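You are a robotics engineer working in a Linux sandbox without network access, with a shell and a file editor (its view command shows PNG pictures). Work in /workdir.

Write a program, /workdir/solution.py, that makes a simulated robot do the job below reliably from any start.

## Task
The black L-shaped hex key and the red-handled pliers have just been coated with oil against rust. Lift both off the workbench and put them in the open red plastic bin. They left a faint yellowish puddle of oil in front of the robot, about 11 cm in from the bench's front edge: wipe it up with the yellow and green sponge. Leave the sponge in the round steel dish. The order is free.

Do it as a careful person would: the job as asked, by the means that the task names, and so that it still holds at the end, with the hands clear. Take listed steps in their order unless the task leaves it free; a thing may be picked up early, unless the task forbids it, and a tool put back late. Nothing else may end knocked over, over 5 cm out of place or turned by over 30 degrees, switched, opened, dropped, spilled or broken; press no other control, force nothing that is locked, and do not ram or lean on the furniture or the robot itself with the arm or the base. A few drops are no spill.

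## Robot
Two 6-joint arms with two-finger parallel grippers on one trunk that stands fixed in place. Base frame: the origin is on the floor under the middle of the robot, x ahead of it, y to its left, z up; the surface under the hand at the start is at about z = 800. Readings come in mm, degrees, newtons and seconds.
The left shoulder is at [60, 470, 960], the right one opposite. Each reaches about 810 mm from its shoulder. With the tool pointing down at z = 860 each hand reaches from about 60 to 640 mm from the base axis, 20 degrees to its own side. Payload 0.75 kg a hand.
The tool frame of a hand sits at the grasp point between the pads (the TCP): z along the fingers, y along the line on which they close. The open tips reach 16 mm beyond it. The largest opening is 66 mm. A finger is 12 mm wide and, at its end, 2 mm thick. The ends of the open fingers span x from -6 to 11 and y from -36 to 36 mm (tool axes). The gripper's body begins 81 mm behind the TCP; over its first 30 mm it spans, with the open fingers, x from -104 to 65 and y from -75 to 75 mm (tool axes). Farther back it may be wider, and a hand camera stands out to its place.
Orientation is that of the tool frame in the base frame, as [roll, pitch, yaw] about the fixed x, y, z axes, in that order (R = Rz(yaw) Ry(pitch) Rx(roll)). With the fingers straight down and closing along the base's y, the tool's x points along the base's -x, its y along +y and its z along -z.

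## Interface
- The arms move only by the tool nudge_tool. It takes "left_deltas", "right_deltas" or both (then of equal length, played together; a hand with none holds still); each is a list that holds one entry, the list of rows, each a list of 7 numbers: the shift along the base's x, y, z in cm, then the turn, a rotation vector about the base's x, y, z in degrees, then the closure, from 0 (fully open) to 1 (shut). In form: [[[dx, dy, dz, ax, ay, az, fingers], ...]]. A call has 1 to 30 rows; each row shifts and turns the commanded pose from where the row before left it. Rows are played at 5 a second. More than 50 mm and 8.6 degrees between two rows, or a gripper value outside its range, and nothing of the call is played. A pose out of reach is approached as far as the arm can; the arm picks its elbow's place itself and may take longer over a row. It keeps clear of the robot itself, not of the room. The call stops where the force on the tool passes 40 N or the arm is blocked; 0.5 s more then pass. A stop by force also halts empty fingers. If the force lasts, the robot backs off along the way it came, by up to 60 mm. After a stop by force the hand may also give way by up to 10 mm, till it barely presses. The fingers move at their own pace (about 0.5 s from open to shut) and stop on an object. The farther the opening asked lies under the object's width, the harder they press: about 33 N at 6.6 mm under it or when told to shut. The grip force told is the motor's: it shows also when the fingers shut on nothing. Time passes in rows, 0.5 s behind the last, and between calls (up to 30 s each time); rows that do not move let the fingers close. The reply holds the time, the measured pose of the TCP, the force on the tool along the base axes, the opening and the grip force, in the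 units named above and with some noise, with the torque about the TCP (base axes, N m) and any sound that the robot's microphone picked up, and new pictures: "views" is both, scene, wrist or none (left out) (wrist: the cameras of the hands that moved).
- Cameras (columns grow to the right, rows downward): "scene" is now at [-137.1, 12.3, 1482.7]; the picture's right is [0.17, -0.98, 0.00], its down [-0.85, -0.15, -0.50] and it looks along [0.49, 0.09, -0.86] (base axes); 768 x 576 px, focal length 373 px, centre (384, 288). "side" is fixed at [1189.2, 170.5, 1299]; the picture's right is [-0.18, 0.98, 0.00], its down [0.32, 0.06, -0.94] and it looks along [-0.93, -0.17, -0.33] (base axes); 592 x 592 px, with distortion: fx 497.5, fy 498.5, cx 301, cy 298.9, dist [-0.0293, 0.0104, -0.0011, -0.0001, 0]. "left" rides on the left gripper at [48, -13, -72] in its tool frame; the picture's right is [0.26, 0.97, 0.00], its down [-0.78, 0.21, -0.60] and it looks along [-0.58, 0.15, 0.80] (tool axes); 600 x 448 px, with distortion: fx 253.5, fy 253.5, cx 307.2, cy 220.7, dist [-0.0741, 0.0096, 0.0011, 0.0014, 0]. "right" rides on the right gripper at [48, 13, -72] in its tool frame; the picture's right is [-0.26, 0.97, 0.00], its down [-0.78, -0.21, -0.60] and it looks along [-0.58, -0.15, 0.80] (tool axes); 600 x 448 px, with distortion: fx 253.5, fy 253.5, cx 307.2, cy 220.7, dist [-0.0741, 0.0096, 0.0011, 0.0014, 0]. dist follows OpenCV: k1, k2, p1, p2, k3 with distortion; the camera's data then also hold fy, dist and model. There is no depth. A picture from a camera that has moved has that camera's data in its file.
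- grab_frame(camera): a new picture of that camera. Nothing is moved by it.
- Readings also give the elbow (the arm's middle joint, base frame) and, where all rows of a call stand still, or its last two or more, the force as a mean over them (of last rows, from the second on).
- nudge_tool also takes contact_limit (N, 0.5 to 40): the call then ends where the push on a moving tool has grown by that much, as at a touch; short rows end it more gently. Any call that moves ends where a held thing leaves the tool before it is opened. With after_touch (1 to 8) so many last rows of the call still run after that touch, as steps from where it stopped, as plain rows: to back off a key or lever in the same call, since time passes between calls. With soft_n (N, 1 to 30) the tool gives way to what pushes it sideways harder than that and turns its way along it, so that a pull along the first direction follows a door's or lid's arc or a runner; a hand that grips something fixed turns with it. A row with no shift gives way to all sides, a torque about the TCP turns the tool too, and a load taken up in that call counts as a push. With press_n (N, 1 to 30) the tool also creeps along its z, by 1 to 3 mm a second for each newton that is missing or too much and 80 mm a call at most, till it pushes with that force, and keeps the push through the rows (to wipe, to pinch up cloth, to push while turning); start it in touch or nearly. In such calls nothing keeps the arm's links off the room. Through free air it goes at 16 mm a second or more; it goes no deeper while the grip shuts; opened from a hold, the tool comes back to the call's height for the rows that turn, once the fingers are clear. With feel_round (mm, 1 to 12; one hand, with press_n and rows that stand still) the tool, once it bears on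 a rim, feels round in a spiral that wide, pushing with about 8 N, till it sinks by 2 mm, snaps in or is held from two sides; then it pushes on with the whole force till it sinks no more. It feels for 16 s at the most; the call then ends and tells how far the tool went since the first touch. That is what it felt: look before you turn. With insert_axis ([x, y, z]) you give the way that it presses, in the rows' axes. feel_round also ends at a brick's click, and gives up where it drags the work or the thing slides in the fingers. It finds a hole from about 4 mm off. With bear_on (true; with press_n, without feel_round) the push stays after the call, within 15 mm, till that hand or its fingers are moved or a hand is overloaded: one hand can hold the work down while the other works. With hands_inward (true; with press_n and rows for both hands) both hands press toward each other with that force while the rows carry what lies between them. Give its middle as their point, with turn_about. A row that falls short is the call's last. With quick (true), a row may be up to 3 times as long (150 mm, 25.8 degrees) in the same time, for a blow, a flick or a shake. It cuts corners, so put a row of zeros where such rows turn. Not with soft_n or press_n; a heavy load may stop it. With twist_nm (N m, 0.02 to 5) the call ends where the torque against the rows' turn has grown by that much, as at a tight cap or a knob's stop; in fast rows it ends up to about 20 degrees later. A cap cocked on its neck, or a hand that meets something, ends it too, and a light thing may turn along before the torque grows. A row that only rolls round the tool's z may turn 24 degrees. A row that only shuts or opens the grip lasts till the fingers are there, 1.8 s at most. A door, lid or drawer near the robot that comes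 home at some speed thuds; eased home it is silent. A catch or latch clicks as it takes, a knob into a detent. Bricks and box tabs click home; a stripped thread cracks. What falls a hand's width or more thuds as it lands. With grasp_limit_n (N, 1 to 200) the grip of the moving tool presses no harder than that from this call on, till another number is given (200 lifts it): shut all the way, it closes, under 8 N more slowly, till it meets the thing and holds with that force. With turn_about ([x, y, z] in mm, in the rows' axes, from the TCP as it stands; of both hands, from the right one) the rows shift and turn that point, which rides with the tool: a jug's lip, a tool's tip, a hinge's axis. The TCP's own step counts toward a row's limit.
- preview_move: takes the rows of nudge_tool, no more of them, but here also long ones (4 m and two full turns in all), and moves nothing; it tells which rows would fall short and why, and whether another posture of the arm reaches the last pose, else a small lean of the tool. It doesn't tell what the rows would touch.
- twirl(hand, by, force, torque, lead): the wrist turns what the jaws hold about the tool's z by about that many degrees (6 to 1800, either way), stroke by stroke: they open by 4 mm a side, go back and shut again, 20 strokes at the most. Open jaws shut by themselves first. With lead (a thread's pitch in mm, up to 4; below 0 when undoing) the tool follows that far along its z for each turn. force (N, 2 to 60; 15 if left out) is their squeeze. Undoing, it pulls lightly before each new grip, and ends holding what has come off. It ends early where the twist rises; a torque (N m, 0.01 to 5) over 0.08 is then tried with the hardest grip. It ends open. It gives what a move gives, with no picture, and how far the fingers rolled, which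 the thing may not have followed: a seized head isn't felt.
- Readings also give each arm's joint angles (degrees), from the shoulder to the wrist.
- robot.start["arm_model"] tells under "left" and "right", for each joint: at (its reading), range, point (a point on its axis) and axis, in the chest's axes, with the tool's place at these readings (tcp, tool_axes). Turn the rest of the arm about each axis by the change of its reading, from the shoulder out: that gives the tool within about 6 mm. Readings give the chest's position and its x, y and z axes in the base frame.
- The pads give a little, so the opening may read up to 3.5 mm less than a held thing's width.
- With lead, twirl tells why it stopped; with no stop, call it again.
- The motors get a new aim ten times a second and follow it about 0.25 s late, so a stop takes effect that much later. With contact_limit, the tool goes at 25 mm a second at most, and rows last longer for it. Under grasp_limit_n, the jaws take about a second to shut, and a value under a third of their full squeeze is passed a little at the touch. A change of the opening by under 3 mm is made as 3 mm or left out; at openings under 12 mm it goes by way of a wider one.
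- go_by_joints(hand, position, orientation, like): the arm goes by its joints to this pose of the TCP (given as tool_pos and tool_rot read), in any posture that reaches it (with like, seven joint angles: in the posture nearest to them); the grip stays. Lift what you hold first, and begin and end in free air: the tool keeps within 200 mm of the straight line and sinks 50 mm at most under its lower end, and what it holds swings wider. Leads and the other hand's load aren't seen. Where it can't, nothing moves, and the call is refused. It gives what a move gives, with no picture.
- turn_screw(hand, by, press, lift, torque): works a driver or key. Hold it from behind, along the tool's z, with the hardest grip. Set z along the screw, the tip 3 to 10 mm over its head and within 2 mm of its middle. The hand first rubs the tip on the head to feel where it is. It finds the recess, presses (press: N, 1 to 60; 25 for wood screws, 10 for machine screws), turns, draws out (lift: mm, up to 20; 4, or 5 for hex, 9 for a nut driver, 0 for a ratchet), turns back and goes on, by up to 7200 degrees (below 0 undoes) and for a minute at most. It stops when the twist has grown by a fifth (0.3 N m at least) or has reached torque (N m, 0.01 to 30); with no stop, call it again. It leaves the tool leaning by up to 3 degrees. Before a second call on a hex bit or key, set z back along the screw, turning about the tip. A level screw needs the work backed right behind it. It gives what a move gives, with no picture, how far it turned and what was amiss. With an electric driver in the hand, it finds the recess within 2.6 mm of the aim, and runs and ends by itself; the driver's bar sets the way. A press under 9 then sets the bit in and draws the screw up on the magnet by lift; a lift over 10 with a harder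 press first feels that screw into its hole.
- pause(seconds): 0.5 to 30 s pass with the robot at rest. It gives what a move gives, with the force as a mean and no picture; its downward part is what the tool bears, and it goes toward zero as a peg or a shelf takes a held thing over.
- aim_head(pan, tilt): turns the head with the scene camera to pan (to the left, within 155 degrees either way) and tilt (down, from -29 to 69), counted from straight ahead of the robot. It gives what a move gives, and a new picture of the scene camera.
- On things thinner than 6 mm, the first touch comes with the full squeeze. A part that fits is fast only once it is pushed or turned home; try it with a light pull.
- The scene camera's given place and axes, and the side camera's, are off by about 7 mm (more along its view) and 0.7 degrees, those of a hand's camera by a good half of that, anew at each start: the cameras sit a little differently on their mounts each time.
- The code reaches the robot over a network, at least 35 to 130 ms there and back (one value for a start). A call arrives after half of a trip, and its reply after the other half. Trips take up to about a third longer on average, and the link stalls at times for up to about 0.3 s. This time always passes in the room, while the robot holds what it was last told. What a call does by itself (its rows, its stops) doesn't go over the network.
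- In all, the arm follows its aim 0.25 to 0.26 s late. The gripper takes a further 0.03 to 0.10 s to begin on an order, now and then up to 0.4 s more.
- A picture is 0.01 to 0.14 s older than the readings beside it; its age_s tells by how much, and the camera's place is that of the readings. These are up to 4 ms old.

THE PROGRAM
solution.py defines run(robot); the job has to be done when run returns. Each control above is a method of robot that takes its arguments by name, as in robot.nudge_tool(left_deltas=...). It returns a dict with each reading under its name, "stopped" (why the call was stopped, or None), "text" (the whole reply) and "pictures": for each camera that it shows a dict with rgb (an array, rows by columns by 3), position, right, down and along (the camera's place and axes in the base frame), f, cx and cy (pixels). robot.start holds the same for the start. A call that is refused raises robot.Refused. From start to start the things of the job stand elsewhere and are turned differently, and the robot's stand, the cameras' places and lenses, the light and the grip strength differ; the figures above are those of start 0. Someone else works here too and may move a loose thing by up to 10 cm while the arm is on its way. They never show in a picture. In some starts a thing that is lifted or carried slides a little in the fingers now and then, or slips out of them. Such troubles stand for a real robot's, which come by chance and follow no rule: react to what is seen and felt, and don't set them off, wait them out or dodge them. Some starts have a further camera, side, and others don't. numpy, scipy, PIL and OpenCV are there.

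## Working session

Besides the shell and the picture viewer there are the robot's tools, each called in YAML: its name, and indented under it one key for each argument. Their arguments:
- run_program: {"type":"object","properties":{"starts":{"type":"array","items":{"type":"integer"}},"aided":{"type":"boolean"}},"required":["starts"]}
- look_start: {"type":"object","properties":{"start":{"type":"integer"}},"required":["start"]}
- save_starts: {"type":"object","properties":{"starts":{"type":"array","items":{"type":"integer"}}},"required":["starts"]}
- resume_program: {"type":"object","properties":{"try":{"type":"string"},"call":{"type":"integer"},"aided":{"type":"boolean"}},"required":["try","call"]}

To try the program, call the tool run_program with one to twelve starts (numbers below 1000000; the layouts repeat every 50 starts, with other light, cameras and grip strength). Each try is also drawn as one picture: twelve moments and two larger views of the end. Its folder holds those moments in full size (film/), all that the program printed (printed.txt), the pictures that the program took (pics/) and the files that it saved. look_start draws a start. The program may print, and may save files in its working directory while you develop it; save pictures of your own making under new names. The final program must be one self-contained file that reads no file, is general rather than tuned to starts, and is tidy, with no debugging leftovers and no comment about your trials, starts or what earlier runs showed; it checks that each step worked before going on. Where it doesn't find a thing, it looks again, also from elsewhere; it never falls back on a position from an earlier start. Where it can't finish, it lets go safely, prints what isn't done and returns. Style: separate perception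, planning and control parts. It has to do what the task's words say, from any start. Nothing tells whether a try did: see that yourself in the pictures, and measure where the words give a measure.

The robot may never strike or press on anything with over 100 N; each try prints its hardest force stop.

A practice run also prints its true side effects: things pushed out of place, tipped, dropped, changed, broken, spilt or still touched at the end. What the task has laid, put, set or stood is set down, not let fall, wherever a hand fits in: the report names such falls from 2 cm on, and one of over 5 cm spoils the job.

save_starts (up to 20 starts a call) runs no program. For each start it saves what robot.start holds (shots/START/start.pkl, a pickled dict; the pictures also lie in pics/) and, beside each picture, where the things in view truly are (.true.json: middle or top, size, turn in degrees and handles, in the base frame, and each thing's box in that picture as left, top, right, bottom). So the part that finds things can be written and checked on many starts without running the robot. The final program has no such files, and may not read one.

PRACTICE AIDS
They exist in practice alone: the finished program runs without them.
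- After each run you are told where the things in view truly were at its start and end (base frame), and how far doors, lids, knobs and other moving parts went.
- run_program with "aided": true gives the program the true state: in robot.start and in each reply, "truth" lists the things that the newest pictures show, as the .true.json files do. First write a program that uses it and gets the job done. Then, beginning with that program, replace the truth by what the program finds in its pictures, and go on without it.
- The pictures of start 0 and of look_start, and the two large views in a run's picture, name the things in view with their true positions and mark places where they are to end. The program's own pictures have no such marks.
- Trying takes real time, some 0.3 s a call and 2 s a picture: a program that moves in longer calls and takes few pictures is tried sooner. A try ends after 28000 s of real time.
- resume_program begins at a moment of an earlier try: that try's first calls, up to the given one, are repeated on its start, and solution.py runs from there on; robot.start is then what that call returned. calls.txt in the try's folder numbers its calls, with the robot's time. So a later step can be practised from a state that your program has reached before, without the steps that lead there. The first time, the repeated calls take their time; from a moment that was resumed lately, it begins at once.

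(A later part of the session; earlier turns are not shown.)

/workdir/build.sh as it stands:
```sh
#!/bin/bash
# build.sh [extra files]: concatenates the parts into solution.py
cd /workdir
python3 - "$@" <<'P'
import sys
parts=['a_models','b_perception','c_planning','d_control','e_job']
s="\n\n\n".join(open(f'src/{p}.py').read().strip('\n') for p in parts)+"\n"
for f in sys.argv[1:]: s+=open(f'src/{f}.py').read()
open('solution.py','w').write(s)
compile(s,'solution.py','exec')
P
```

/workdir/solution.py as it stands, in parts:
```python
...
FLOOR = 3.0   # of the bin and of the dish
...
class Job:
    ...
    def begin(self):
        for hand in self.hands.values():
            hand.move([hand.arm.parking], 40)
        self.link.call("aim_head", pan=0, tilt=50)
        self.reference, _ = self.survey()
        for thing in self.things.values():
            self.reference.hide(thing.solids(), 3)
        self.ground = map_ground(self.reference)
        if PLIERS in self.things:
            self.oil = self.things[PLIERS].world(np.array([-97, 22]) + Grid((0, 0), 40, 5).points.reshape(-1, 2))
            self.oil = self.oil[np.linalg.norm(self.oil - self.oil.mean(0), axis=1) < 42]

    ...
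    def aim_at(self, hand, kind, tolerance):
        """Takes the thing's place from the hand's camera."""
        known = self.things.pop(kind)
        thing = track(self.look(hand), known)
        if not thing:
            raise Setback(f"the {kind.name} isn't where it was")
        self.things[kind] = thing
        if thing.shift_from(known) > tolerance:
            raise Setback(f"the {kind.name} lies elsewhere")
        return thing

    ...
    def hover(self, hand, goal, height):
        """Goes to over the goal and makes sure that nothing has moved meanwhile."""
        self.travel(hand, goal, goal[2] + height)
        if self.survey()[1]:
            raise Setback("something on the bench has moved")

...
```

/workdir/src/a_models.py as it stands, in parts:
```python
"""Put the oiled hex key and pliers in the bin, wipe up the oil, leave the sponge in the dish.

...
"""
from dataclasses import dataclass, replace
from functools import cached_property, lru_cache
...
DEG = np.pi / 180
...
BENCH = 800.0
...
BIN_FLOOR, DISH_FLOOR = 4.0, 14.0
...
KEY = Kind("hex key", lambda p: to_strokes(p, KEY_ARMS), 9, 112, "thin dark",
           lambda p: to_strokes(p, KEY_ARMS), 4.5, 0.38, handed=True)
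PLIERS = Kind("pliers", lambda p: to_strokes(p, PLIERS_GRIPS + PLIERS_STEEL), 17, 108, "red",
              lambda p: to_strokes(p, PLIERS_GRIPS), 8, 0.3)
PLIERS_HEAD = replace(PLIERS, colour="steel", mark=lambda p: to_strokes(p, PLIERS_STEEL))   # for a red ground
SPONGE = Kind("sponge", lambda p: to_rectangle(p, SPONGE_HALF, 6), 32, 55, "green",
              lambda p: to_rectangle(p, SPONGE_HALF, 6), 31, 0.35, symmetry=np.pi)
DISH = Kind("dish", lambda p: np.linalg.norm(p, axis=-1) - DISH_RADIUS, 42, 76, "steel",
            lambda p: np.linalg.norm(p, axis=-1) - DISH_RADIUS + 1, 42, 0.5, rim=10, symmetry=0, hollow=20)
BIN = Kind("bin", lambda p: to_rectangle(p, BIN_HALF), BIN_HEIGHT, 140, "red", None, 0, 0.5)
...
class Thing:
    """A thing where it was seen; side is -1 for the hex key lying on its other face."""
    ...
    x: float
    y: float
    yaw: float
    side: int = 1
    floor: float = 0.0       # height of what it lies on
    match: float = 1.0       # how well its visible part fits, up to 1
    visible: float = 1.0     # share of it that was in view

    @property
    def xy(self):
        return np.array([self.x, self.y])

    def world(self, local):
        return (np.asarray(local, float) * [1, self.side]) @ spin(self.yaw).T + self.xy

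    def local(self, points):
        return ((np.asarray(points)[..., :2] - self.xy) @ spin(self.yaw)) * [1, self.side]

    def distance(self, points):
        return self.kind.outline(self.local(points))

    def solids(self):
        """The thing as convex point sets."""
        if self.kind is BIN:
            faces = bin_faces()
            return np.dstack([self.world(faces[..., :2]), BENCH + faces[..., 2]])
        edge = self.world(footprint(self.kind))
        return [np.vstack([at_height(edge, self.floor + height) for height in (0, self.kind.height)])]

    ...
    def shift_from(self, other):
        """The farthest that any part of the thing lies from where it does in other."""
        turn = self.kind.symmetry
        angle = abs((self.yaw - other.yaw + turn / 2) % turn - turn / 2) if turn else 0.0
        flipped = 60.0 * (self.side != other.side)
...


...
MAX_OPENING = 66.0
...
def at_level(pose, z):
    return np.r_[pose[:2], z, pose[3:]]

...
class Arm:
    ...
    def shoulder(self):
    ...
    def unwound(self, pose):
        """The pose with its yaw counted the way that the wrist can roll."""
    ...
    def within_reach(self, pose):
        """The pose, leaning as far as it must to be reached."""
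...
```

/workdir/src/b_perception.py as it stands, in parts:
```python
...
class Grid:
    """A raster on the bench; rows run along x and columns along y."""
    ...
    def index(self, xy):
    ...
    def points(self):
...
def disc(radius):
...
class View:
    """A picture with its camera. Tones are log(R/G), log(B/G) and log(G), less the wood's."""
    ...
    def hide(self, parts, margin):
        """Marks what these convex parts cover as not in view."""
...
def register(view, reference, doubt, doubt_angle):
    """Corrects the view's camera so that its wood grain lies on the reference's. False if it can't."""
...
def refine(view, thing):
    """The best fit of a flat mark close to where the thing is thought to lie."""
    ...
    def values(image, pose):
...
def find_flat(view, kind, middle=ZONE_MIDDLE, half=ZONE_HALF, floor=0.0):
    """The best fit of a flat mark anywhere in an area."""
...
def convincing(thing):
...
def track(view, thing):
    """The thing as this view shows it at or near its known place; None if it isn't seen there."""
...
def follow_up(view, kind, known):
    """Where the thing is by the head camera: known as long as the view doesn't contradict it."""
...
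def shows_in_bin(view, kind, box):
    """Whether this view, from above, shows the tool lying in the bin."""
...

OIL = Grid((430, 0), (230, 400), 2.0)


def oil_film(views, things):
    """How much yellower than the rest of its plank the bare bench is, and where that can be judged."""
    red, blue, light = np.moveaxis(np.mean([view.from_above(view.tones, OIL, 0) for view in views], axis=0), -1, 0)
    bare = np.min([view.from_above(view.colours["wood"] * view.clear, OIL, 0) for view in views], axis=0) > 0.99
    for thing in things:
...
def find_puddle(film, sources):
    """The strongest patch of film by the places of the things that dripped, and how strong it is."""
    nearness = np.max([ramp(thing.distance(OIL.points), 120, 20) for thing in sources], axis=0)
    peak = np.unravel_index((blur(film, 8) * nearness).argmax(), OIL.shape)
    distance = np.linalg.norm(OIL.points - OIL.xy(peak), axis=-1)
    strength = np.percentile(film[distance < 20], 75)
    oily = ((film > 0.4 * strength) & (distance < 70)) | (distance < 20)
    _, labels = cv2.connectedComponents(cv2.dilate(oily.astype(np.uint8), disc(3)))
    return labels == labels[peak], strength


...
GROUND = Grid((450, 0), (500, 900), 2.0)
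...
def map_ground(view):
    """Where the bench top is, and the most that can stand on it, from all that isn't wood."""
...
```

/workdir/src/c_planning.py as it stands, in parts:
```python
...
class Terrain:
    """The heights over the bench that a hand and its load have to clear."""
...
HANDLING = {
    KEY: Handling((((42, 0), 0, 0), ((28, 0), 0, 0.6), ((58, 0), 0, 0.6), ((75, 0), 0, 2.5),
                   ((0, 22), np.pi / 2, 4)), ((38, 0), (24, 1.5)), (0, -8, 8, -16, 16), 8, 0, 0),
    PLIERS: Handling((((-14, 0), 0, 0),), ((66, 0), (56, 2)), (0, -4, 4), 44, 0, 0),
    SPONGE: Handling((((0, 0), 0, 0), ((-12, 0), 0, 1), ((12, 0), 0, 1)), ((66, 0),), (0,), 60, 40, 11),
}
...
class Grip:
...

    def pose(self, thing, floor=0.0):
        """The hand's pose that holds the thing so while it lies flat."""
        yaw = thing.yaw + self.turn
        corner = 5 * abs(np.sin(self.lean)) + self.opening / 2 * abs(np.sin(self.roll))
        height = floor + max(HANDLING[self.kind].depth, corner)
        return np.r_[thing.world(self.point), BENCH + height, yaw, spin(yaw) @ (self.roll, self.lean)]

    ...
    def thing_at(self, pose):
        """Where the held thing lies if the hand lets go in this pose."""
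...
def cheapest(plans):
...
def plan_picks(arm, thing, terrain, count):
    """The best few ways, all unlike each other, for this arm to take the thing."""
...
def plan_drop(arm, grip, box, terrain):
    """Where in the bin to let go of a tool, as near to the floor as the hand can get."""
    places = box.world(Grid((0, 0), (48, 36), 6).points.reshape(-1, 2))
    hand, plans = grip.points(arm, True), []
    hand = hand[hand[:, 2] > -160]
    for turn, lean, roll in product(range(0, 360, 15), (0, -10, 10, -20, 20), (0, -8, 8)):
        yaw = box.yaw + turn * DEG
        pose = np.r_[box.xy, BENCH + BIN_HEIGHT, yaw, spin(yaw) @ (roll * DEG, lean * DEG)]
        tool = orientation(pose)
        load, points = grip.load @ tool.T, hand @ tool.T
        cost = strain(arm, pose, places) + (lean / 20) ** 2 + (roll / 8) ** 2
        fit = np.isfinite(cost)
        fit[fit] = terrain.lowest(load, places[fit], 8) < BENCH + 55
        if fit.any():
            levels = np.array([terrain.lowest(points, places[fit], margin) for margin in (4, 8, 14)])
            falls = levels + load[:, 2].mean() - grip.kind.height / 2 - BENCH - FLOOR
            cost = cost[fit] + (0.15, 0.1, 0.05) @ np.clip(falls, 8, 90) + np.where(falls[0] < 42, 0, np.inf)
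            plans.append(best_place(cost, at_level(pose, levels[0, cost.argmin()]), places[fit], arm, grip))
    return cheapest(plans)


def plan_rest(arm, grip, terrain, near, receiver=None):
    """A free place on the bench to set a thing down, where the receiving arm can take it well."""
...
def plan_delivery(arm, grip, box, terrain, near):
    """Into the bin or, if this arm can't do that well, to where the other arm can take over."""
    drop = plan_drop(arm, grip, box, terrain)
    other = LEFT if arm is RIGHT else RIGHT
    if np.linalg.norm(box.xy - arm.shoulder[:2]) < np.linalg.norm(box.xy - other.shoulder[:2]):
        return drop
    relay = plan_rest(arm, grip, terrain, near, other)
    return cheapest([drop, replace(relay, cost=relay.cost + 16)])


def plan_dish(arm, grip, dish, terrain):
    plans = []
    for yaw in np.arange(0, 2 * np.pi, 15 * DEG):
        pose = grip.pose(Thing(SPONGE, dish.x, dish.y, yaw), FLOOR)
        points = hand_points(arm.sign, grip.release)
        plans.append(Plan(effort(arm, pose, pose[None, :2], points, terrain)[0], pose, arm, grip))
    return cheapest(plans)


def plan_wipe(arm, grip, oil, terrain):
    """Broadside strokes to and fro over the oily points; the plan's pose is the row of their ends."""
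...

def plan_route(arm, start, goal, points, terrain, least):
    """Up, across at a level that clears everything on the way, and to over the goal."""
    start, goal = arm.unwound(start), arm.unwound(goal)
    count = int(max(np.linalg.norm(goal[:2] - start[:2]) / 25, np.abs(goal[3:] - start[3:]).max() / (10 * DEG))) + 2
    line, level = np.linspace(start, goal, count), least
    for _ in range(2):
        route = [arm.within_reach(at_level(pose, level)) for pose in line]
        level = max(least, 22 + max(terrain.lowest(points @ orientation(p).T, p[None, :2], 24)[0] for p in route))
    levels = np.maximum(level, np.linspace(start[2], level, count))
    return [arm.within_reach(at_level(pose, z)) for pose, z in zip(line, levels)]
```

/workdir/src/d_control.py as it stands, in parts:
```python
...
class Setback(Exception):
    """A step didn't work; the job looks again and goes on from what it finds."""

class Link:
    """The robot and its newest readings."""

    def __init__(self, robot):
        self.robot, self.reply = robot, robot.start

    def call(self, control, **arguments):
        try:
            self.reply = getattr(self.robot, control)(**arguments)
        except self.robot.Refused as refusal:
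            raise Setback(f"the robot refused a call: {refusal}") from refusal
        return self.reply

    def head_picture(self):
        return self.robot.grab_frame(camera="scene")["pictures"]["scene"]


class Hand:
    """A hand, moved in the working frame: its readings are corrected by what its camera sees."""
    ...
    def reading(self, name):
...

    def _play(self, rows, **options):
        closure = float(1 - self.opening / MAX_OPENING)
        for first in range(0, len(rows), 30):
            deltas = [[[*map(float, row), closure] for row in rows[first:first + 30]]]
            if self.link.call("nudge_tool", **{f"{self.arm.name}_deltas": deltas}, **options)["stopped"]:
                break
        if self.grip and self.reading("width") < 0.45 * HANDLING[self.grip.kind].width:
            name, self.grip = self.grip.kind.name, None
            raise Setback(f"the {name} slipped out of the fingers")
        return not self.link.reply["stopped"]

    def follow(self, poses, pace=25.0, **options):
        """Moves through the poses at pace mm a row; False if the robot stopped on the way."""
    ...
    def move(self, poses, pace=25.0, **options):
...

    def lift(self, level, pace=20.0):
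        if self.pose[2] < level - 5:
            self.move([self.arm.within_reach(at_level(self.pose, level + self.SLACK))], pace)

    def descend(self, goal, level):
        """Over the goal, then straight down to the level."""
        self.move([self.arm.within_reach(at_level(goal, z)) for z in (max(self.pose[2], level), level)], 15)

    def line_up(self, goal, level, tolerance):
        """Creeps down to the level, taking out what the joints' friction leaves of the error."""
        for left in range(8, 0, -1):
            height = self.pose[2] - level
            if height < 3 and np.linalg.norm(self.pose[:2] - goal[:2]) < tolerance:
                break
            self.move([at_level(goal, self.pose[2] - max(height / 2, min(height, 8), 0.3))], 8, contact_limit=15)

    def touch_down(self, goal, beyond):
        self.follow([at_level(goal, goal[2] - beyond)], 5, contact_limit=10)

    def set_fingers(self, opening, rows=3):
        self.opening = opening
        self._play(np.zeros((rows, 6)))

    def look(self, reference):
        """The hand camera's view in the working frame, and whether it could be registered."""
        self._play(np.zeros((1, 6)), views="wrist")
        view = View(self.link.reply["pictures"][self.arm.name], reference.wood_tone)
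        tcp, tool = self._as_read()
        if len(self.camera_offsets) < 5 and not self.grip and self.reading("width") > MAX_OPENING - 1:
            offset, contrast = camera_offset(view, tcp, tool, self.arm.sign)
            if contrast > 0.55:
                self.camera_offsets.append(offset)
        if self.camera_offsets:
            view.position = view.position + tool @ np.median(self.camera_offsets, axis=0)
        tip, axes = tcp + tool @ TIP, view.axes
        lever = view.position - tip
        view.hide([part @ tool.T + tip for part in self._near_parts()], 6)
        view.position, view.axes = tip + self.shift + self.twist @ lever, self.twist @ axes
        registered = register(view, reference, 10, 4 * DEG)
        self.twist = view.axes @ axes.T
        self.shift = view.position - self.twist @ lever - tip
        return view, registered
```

View /workdir/view/a.png

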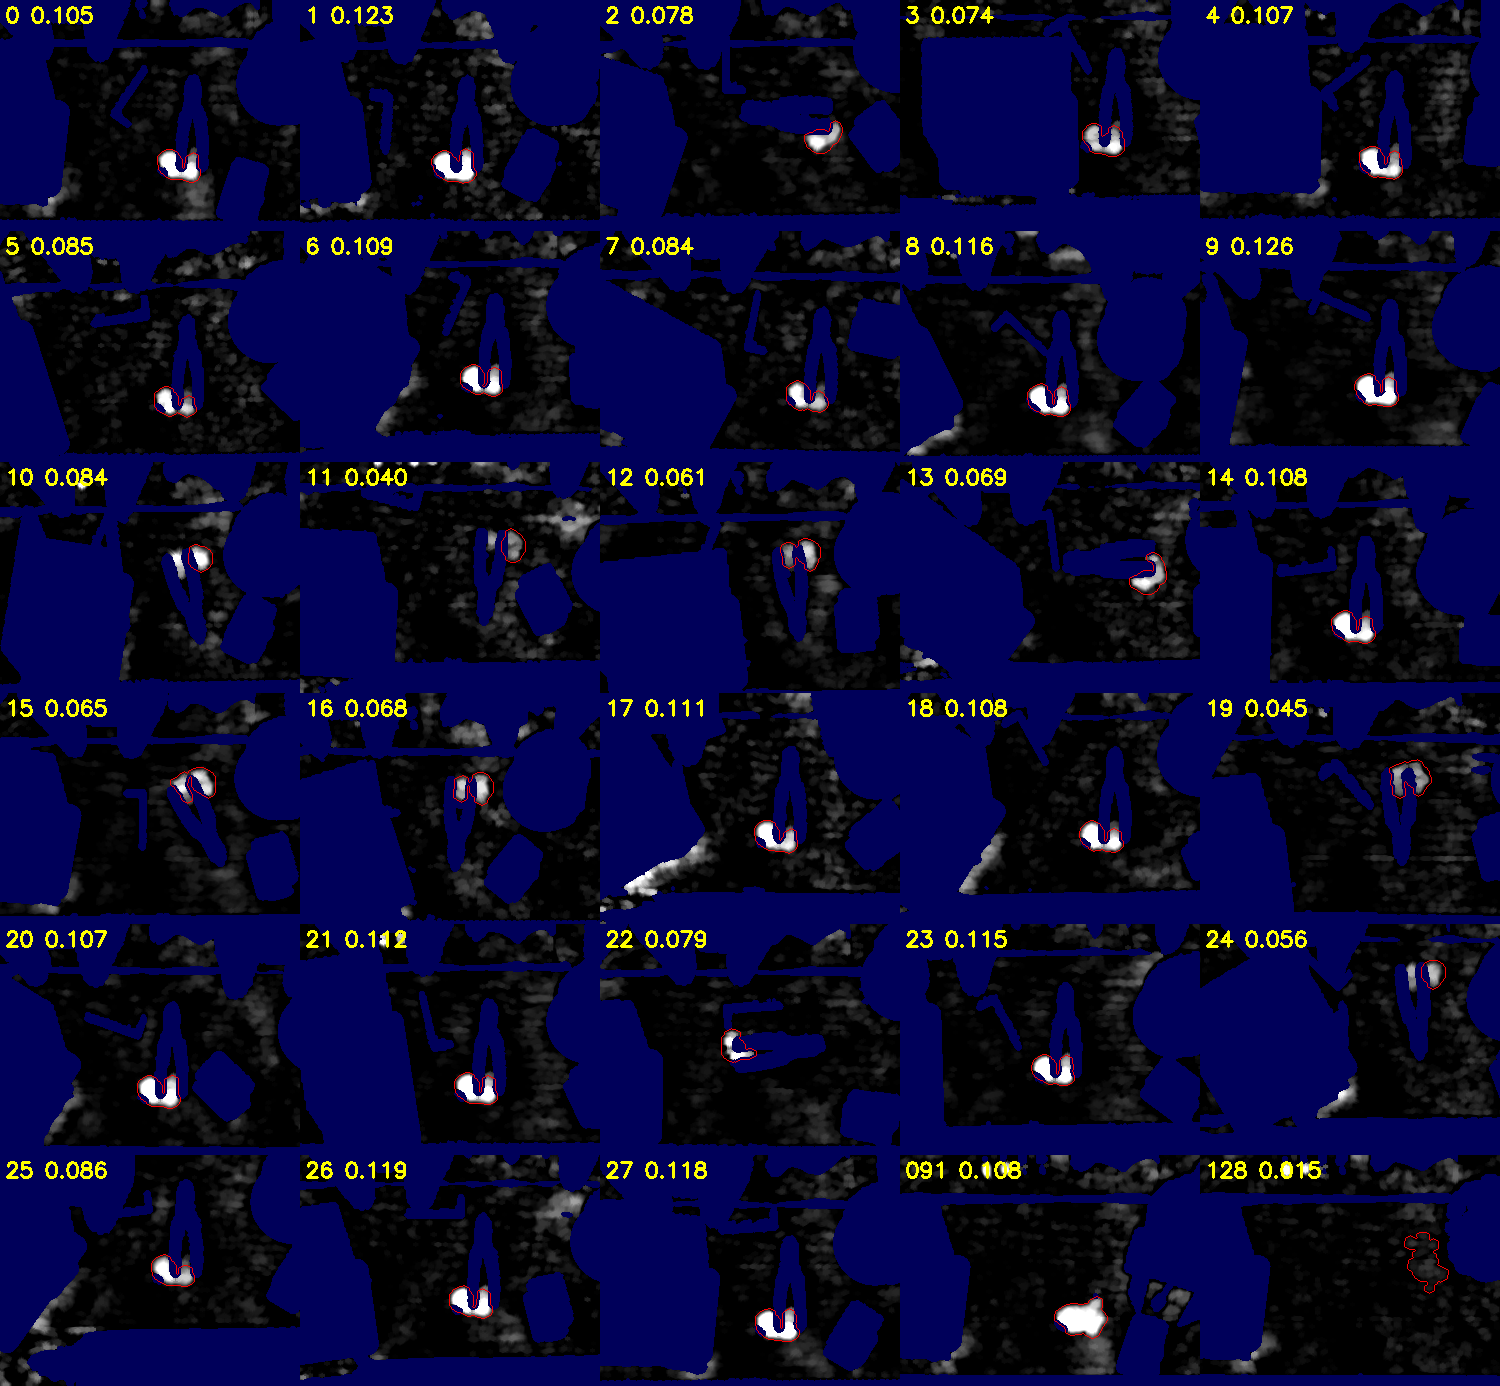

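```bash
cd /workdir && cat > src/e_job.py <<'E'
# ======================================================================================
# The job
# ======================================================================================

class Worker:
    """Keeps track of the bench, and takes, carries and sets down things with the two hands."""

    def __init__(self, robot):
        self.link = Link(robot)
        self.hands = {arm: Hand(self.link, arm) for arm in (LEFT, RIGHT)}
        self.things = {}        # what is known to stand on the bench
        self.in_bin = set()
        self.ruled_out = []     # what the head camera took for a thing and a close look didn't
        self.reference = None
        self.ground = np.zeros((2, *GROUND.shape), np.float32)

    # ---- looking ---------------------------------------------------------------------

    def holder(self, kind):
        return next((hand for hand in self.hands.values() if hand.grip and hand.grip.kind is kind), None)

    def terrain(self, without=None):
        return Terrain(*self.ground, [thing for kind, thing in self.things.items() if kind is not without])

    def head_view(self):
        view = View(self.link.head_picture())
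        for hand in self.hands.values():
            view.hide(hand.solids(), 8)
        return view

    def resting(self, view, thing):
        """The sponge lies higher in the dish than on the bench, which shifts it in a picture."""
        if thing.kind is not SPONGE or DISH not in self.things:
            return thing
        floor = DISH_FLOOR * (self.things[DISH].distance(thing.xy) < -25)
        return thing if floor == thing.floor else refine(view, replace(thing, floor=floor))

    def survey(self):
        """Looks over the bench with the head camera; True if anything has moved."""
        view, before = self.head_view(), dict(self.things)
        for kind in (BIN, SPONGE, DISH, PLIERS, KEY):
            if kind in self.in_bin or self.holder(kind):
                continue
            known = self.things.pop(kind, None)
            thing = follow_up(view, kind, known)
            if thing and (thing is known or not any(
                    other.kind is kind and thing.shift_from(other) < 25 for other in self.ruled_out)):
                self.things[kind] = self.resting(view, thing)
                view.hide(self.things[kind].solids() if kind in (BIN, SPONGE) else [], 1)
        return self.things != before

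    def map_bench(self):
        """Takes the head picture that all later ones are compared with."""
        self.park_all()
        for pan, tilt in ((0, 50), (20, 55), (-20, 55), (0, 45)):
            self.link.call("aim_head", pan=pan, tilt=tilt)
            self.things.clear()
            self.survey()
            if BIN in self.things:
                break
        reference = self.head_view()
        for thing in self.things.values():
            reference.hide(thing.solids(), 3)
        self.ground, self.reference = map_ground(reference), reference

    def look(self, hand, into_bin=False):
        view = hand.look(self.reference)
        if BIN in self.things and not into_bin:
            view.hide(self.things[BIN].solids(), 4)
        return view

    def look_closely(self, hand, kind, tolerance):
        """Takes the thing's place from the hand's camera."""
        view = self.look(hand)
        known = self.things.pop(kind)
        thing = track(view, known)
        if not thing:
            self.ruled_out.append(known)
            raise Setback(f"the {kind.name} isn't where it seemed to be")
        self.things[kind] = thing = self.resting(view, thing)
        if thing.shift_from(known) > tolerance:
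            raise Setback(f"the {kind.name} lies elsewhere")
        return thing

    def look_into_bin(self, hand, kind):
        if shows_in_bin(self.look(hand, into_bin=True), kind, self.things[BIN]):
            self.in_bin.add(kind)

    def search(self, kind):
        """Looks for a thing with the head, then with the hands' cameras from place to place."""
        self.park_all()
        self.survey()
        for spot in search_spots(self.things.get(BIN)):
            if kind in self.things or kind in self.in_bin or kind is BIN:
                break
            arm, pose = plan_viewpoint(spot)
            hand = self.hands[arm]
            if not hand.grip:
                hand.opening = MAX_OPENING
            self.travel(hand, pose, pose[2])
            if kind in (KEY, PLIERS) and BIN in self.things and self.things[BIN].distance(spot) < 0:
                self.look_into_bin(hand, kind)
                continue
            view = self.look(hand)
            thing = find_flat(view, kind, spot, 180)
            if convincing(thing):
                self.things[kind] = self.resting(view, thing)
        if kind not in self.things and kind not in self.in_bin:
            self.ruled_out.clear()
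            raise Impasse(f"the {kind.name} can't be found")

    def locate(self, kind):
        if kind not in self.things:
            self.search(kind)
        return self.things.get(kind)

    def inspect_oil(self):
        self.park_all()
        self.survey()
        return oil_film([self.head_view() for _ in range(2)], self.things.values())

    # ---- moving ----------------------------------------------------------------------

    def park(self, hand):
        """Out of the other arm's way and out of the head camera's."""
        spot = hand.arm.parking
        if np.linalg.norm(hand.pose[:3] - spot[:3]) > 50:
            route = plan_route(hand.arm, hand.pose, spot, hand.points, self.terrain(), BENCH + 170)
            hand.lift(route[0][2])
            hand.move([at_level(pose, z) for pose, z in zip(route, np.linspace(route[0][2], spot[2], len(route)))][1:], 40)

    def park_all(self):
        for hand in self.hands.values():
            self.park(hand)

    def travel(self, hand, goal, least):
        """Goes to over the goal, no lower than the level least."""
        self.park(self.hands[hand.arm.other])
        route = plan_route(hand.arm, hand.pose, goal, hand.points, self.terrain(), least)
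        hand.lift(route[0][2])
        hand.move(route[1:], 25 if hand.grip else 35)

    def hover(self, hand, goal, height):
        """Goes to over the goal and makes sure that nothing has moved meanwhile."""
        self.travel(hand, goal, goal[2] + height)
        if self.survey():
            raise Setback("something on the bench has moved")

    def take(self, plan):
        hand, grip, kind = self.hands[plan.arm], plan.grip, plan.grip.kind
        handling = HANDLING[kind]
        hand.opening = MAX_OPENING
        self.hover(hand, plan.pose, 100)
        thing = self.look_closely(hand, kind, 18)
        top = BENCH + thing.floor + kind.height
        hand.opening = grip.opening
        hand.descend(grip.pose(thing), top + 40)
        goal = grip.pose(self.look_closely(hand, kind, 12))
        hand.line_up(goal, top + 8, (grip.opening - handling.width) / 5)
        hand.touch_down(goal, 0 if handling.depth else 2, 5)
        hand.take_hold(grip)
        del self.things[kind]
        hand.lift(goal[2] + 15, 10)

    def lower_load(self, hand, goal, allowance):
        self.hover(hand, goal, 45)
        self.look(hand)
        hand.descend(goal, max(goal[2] + 20, hand.pose[2] - 30))
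        hand.line_up(goal, goal[2] + 25, 3)
        hand.touch_down(goal, 2, allowance)

    def set_down(self, plan, allowance=10):
        """Lowers the load and lets go; returns where it should lie."""
        hand = self.hands[plan.arm]
        self.lower_load(hand, plan.pose, allowance)
        thing = plan.grip.thing_at(hand.pose)
        hand.let_go()
        return thing

    def wipe(self, plan):
        hand = self.hands[plan.arm]
        self.lower_load(hand, plan.pose[0, 0], 10)
        for start, end in [*plan.pose, *plan.pose[::-1]]:
            hand.rub([start, end, start])

    def withdraw(self):
        """Sets down whatever is still held and takes both hands clear."""
        for hand in self.hands.values():
            for _ in range(3):
                with suppress(Setback):
                    if hand.grip:
                        plan = plan_rest(hand.arm, hand.grip, self.terrain(), hand.pose[:2])
                        self.things[hand.grip.kind] = self.set_down(need(plan, "there is no free place"))
                    self.park(hand)


def need(plan, complaint):
    if not plan:
        raise Impasse(complaint)
    return plan


class Job:
    def __init__(self, robot):
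        self.worker = Worker(robot)
        self.drippers = []      # the tools where they first lay
        self.oil = None         # points that are still to be wiped
        self.wiped = False

    def persist(self, done, step, *arguments):
        """Repeats a step, each time from what is known by then, till it is done or hopeless."""
        patience = 16
        while not done() and patience > 0:
            patience -= 1
            try:
                step(*arguments)
            except Setback as setback:
                print(f"Looking again: {setback}.")
                patience -= 6 * isinstance(setback, Impasse)
        return done()

    # ---- the tools -------------------------------------------------------------------

    def stow(self, kind):
        worker = self.worker
        box, hand = worker.locate(BIN), worker.holder(kind)
        if hand:
            plan = plan_delivery(hand.arm, hand.grip, box, worker.terrain(), hand.pose[:2])
            if plan and box.distance(plan.pose) < 0:
                worker.set_down(plan, 15)
                hand.lift(BENCH + 160)
                worker.look_into_bin(hand, kind)
            else:
                plan = plan or plan_rest(hand.arm, hand.grip, worker.terrain(), hand.pose[:2])
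                worker.things[kind] = worker.set_down(need(plan, f"there is no place for the {kind.name}"))
        elif worker.locate(kind):
            plan = plan_stowing(worker.things[kind], box, worker.terrain(kind))
            worker.take(need(plan, f"the {kind.name} can't be reached"))

    # ---- the oil and the sponge ------------------------------------------------------

    def sponge_in_dish(self):
        things = self.worker.things
        return SPONGE in things and DISH in things and np.linalg.norm(things[SPONGE].xy - things[DISH].xy) < 25

    def use_sponge(self):
        worker = self.worker
        dish, hand = worker.locate(DISH), worker.holder(SPONGE)
        if not hand:
            plan = plan_sponging(worker.locate(SPONGE), self.oil, dish, worker.terrain(SPONGE))
            worker.take(need(plan, "the sponge can't be taken and used"))
        elif self.oil is not None:
            worker.wipe(need(plan_wipe(hand.arm, hand.grip, self.oil, worker.terrain()), "the oil can't be reached"))
            self.oil = None
        else:
            plan = need(plan_dish(hand.arm, hand.grip, dish, worker.terrain()), "the dish can't be reached")
            worker.things[SPONGE] = replace(worker.set_down(plan), floor=DISH_FLOOR)
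            hand.lift(BENCH + 110)
            worker.look_closely(hand, SPONGE, np.inf)

    def clean(self):
        """Wipes the puddle and puts the sponge in the dish, and again while any oil shows."""
        puddle, strength = find_puddle(self.worker.inspect_oil()[0], self.drippers)
        self.oil = OIL.points[widened(puddle, 8)] if strength > FAINTEST_OIL else None
        for _ in range(4):
            if not self.persist(lambda: self.oil is None and self.sponge_in_dish(), self.use_sponge):
                return
            film, _ = self.worker.inspect_oil()
            rest = oil_left(film, puddle, strength)
            self.wiped = strength > FAINTEST_OIL and not rest.any()
            self.oil = OIL.points[widened(rest, 15)] if rest.any() else None
            if self.oil is None and self.sponge_in_dish():
                return

    def carry_out(self):
        worker = self.worker
        if self.persist(lambda: worker.reference is not None, worker.map_bench):
            self.drippers = [worker.things[kind] for kind in (PLIERS, KEY) if kind in worker.things]
            for kind in (KEY, PLIERS, KEY):
                if not self.persist(lambda: kind in worker.in_bin, self.stow, kind):
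                    worker.withdraw()
            self.clean()
        worker.withdraw()

    def undone(self):
        left = [f"the {kind.name} in the bin" for kind in (KEY, PLIERS) if kind not in self.worker.in_bin]
        return left + ["the oil wiped up"] * (not self.wiped) + ["the sponge in the dish"] * (not self.sponge_in_dish())


def run(robot):
    job = Job(robot)
    job.carry_out()
    undone = job.undone()
    print("Not done: " + ", ".join(undone) + "." if undone else "Done.")
E
python3 - <<'E'
p='/workdir/src/a_models.py'; s=open(p).read()
s=s.replace("from dataclasses import","from contextlib import suppress\nfrom dataclasses import")
s=s.replace('''    @property
    def parking(self):''','''    @property
    def other(self):
        return RIGHT if self is LEFT else LEFT

    @property
    def parking(self):''')
open(p,'w').write(s)

p='/workdir/src/b_perception.py'; s=open(p).read()
s=s.replace('''OIL = Grid((430, 0), (230, 400), 2.0)
''','''OIL = Grid((430, 0), (230, 400), 2.0)
FAINTEST_OIL = 0.024


def widened(mask, by):
    return cv2.dilate(mask.astype(np.uint8), disc(by / OIL.step)) > 0
''')
s=s.replace("    _, labels = cv2.connectedComponents(cv2.dilate(oily.astype(np.uint8), disc(3)))\n    return labels == labels[peak], strength\n",
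'''    _, labels = cv2.connectedComponents(widened(oily, 6).astype(np.uint8))
    return labels == labels[peak], strength


def oil_left(film, puddle, strength):
    """Where film still shows in and round the puddle; specks don't count."""
    oily = (film > max(0.35 * strength, FAINTEST_OIL)) & widened(puddle, 15)
    return cv2.morphologyEx(oily.astype(np.uint8), cv2.MORPH_OPEN, disc(2)) > 0
''')
open(p,'w').write(s)

p='/workdir/src/c_planning.py'; s=open(p).read()
s=s.replace("def pose(self, thing, floor=0.0):","def pose(self, thing):").replace("height = floor + max(","height = thing.floor + max(")
s=s.replace("- BENCH - FLOOR","- BENCH - BIN_FLOOR").replace("grip.pose(Thing(SPONGE, dish.x, dish.y, yaw), FLOOR)","grip.pose(Thing(SPONGE, dish.x, dish.y, yaw, floor=DISH_FLOOR))")
s=s.replace("    other = LEFT if arm is RIGHT else RIGHT\n","").replace("other.shoulder","arm.other.shoulder").replace("near, other)","near, arm.other)")
s=s.replace("60, 40, 11)","60, 38, 13)")
s=s.replace("np.where(falls[0] < 42, 0, np.inf)","np.where(falls[0] < 40, 0, np.inf)")
s=s.replace('''def plan_dish(''','''def plan_stowing(tool, box, terrain):
    """The way to take a tool that gets it into the bin best."""
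    return cheapest(replace(pick, cost=pick.cost + plan_delivery(arm, pick.grip, box, terrain, tool.xy).cost)
                    for arm in (LEFT, RIGHT) for pick in plan_picks(arm, tool, terrain, 5))


def plan_dish(''')
s=s.replace('''def plan_route(''','''def plan_sponging(sponge, oil, dish, terrain):
    """The way to take the sponge that serves best for the wiping, if any is due, and for the dish."""
    plans = []
    for arm in (LEFT, RIGHT):
        for pick in plan_picks(arm, sponge, terrain, 18):
            cost = pick.cost + plan_dish(arm, pick.grip, dish, terrain).cost
            if oil is not None and np.isfinite(cost):
                cost += plan_wipe(arm, pick.grip, oil, terrain).cost
            plans.append(replace(pick, cost=cost))
    return cheapest(plans)


def search_spots(box):
    """Places to look at from close by: in the bin, behind it, and then all over the bench."""
    by_bin = [box.xy, box.xy * (1 + 170 / np.linalg.norm(box.xy))] if box else []
    return by_bin + list(np.array([(500, 100), (480, -130), (330, -100), (500, -380), (300, -380), (330, 520)], float))


def plan_viewpoint(spot):
    """The nearer arm, and a pose from which its camera looks down on the spot."""
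    arm = LEFT if spot[1] > 0 else RIGHT
    outward = (spot - arm.shoulder[:2]) / np.linalg.norm(spot - arm.shoulder[:2])
    return arm, np.r_[spot - 50 * outward, BENCH + 190, np.arctan2(outward[1], outward[0]), 0, 0]


def plan_route(''')
open(p,'w').write(s)

p='/workdir/src/d_control.py'; s=open(p).read()
s=s.replace('''class Link:''','''class Impasse(Setback):
    """A setback that another try is unlikely to get over."""


class Link:''')
s=s.replace('''        if self.grip and self.reading("width") < 0.45 * HANDLING[self.grip.kind].width:
''','''        if self.grip and not self._feels(self.grip.kind):
''')
s=s.replace('''    def _play(self''','''    def _feels(self, kind):
        return self.reading("width") > 0.4 * HANDLING[kind].width and self.reading("gripper_force") > 1.5

    def _play(self''')
old=s[s.index("    def lift(self"):s.index("    def look(self")]
new='''    def lift(self, level, pace=20.0):
        for _ in range(3):
            if self.pose[2] < level - 5:
                self.move([self.arm.within_reach(at_level(self.pose, level + self.SLACK))], pace)

    def descend(self, goal, level):
        """Over the goal, then straight down to the level."""
        self.move([self.arm.within_reach(at_level(goal, z)) for z in (max(self.pose[2], level), level)], 15)

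    def line_up(self, goal, level, tolerance):
        """Creeps down to the level, taking out what the joints' friction leaves of the error."""
        stops = 0
        for _ in range(9):
            height = self.pose[2] - level
            if height < 3 and np.linalg.norm(self.pose[:2] - goal[:2]) < tolerance:
                return
            step = max(0.6 * height, min(height, 8), 0.3)
            stops += not self.follow([at_level(goal, self.pose[2] - step)], 8, contact_limit=15)
            if stops > 1:
                raise Setback(f"the {self.arm.name} hand met something on its way down")

    def touch_down(self, goal, beyond, allowance):
        """Gently down to the goal, or to a touch that comes no more than allowance above it."""
        for _ in range(2):
            self.follow([at_level(goal, goal[2] - beyond)], 5, contact_limit=10)
            if self.pose[2] < goal[2] + allowance:
                return
        raise Setback(f"the {self.arm.name} hand met something on its way down")

    def rub(self, poses):
        self.move([at_level(pose, self.pose[2]) for pose in poses], 15, press_n=4, insert_axis=[0, 0, -1])

    def take_hold(self, grip):
        self.opening = HANDLING[grip.kind].squeeze
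        self._play(np.zeros((5, 6)))
        if not self._feels(grip.kind):
            raise Setback(f"the fingers missed the {grip.kind.name}")
        self.grip = grip

    def let_go(self):
        self.opening, self.grip = self.grip.release, None
        self._play(np.zeros((4, 6)))

'''
s=s.replace(old,new)
s=s.replace('''        """The hand camera's view in the working frame, and whether it could be registered."""''','''        """The hand camera's view in the working frame; it also renews the correction of the readings."""''')
s=s.replace("        registered = register(view, reference, 10, 4 * DEG)\n","        register(view, reference, 10, 4 * DEG)\n").replace("        return view, registered\n","        return view\n")
open(p,'w').write(s)
E
cat > src/z_dev.py <<'E'


# ---------------------------------------------------------------- development only
import time as _time, traceback as _tb, builtins as _b
np.set_printoptions(precision=1, suppress=True, linewidth=220)
_out = open("log.txt", "w")
def _log(*a): _b.print(*a, file=_out, flush=True)
def print(*a): _b.print(f"[#{_n[0]}]", *a); _log("!!", *a)
def _fp(p): return f"{np.asarray(p)[:3]} {np.asarray(p)[3:] / DEG}"
def _ft(t): return "None" if t is None else f"{t.kind.name}({t.x:.1f},{t.y:.1f},{t.yaw / DEG:.1f},{t.side} m{t.match:.2f} v{t.visible:.2f})"
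def _fg(g): return f"{g.kind.name} at {g.point} turn {g.turn / DEG:.0f} lean {g.lean / DEG:.0f} roll {g.roll / DEG:.0f} open {g.opening}"
def _wrap(owner, name, after):
    inner = getattr(owner, name) if not isinstance(owner, dict) else owner[name]
    def outer(*a, **k):
        t = _time.process_time()
        r = inner(*a, **k)
        after(r, _time.process_time() - t, *a, **k)
        return r
    owner.__setitem__(name, outer) if isinstance(owner, dict) else setattr(owner, name, outer)
def _before(owner, name, before):
    inner = getattr(owner, name)
    def outer(*a, **k):
        before(*a, **k)
        return inner(*a, **k)
    setattr(owner, name, outer)
_n = [0]
def _call(r, dt, link, control, **k):
    _n[0] += 1
    h = "left" if "left_deltas" in k else "right"
    extra = {a: b for a, b in k.items() if "deltas" not in a}
    if control == "nudge_tool":
        rows = np.array(k[h + "_deltas"][0])
        _log(f"    #{_n[0]} t{r['t']:.0f} {h} {len(rows)} rows {rows[:, :3].sum(0) * 10} {extra or ''} -> w {r[h + '_width']} g {r[h + '_gripper_force']} F {r[h + '_ft_force']}", ("STOP " + r["stopped"][:110]) if r["stopped"] else "",
              "".join(" | " + l for l in r["text"].splitlines() if "sound" in l.lower() or "hear" in l.lower()))
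    if "truth" in r and r.get("pictures"):
        _log("      truth", "; ".join(f"{t['name'][-6:]} {np.array(t['centre'])} y{t.get('yaw')} t{t.get('tilt')}" for t in r["truth"] if t["name"] in ("hex key", "pliers", "sponge", "parts bin", "steel parts dish")))
_wrap(Link, "call", _call)
_wrap(Link, "head_picture", lambda r, dt, link: _n.__setitem__(0, _n[0] + 1))
_wrap(Hand, "follow", lambda r, dt, h, poses, *a, **k: _log(f"      goal {_fp(h.arm.unwound(poses[-1]))} err {_fp(h.pose - h.arm.unwound(poses[-1]))}"))
_ok = [None]
_wrap(globals(), "register", lambda r, *a: _ok.__setitem__(0, r))
_wrap(Hand, "look", lambda r, dt, h, ref: _log(f"  look {h.arm.name} ok={_ok[0]} shift {h.shift} twist {Rotation.from_matrix(h.twist).as_rotvec(degrees=True)} pose {_fp(h.pose)} offs {h.camera_offsets[-1:]}"))
_wrap(Worker, "survey", lambda r, dt, j: _log(f"  survey #{_n[0]} moved={r}", " ".join(_ft(t) for t in j.things.values()) if r else ""))
_wrap(globals(), "track", lambda r, dt, v, t, *a: _log(f"  track {_ft(t)} -> {_ft(r)}"))
_wrap(globals(), "shows_in_bin", lambda r, dt, v, k, b: _log(f"  in bin {k.name} {r} {_ft(find_flat(v, PLIERS_HEAD if k is PLIERS else k, b.xy, 90, BIN_FLOOR + 2))}"))
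_wrap(globals(), "find_puddle", lambda r, dt, *a: _log(f"  puddle {OIL.points[r[0]].mean(0)} area {r[0].sum() * 4} strength {r[1]:.3f}"))
_wrap(globals(), "oil_left", lambda r, dt, film, p, s: _log(f"  oil left {r.sum() * 4} mm2; film max {film[p].max():.3f} mean {film[p].mean():.3f} of {s:.3f}"))
_k = [0]
def _film(r, dt, *a):
    _k[0] += 1
    im = cv2.cvtColor(np.clip(r[0] / 0.08 * 255, 0, 255).astype(np.uint8), cv2.COLOR_GRAY2BGR); im[~r[1]] = (90, 0, 0)
    cv2.imwrite(f"oil{_k[0]}.png", im[::-1, ::-1])
_wrap(globals(), "oil_film", _film)
_wrap(globals(), "map_ground", lambda r, *a: cv2.imwrite("ground.png", np.dstack([r[0] * 80, r[1], r[1]])[::-1, ::-1]))
_before(Worker, "take", lambda w, plan: _log(f"TAKE {plan.arm.name} {_fg(plan.grip)} cost {plan.cost:.1f} {_fp(plan.pose)}"))
_before(Worker, "set_down", lambda w, plan, *a: _log(f"PUT {plan.arm.name} {plan.grip.kind.name} cost {plan.cost:.1f} {_fp(plan.pose)}"))
_before(Worker, "wipe", lambda w, plan: _log(f"WIPE {plan.arm.name} cost {plan.cost:.1f} {_fp(plan.pose[0, 0])} {plan.pose[..., :2].round().tolist()}"))
_before(Worker, "search", lambda w, kind: _log(f"SEARCH {kind.name}"))
_run = run
def run(robot):
    try:
        _run(robot)
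    except Exception:
        print(_tb.format_exc())
E
./build.sh z_dev; python3 -c "import solution"; rm -f log.txt
```

```text
(no output)
```

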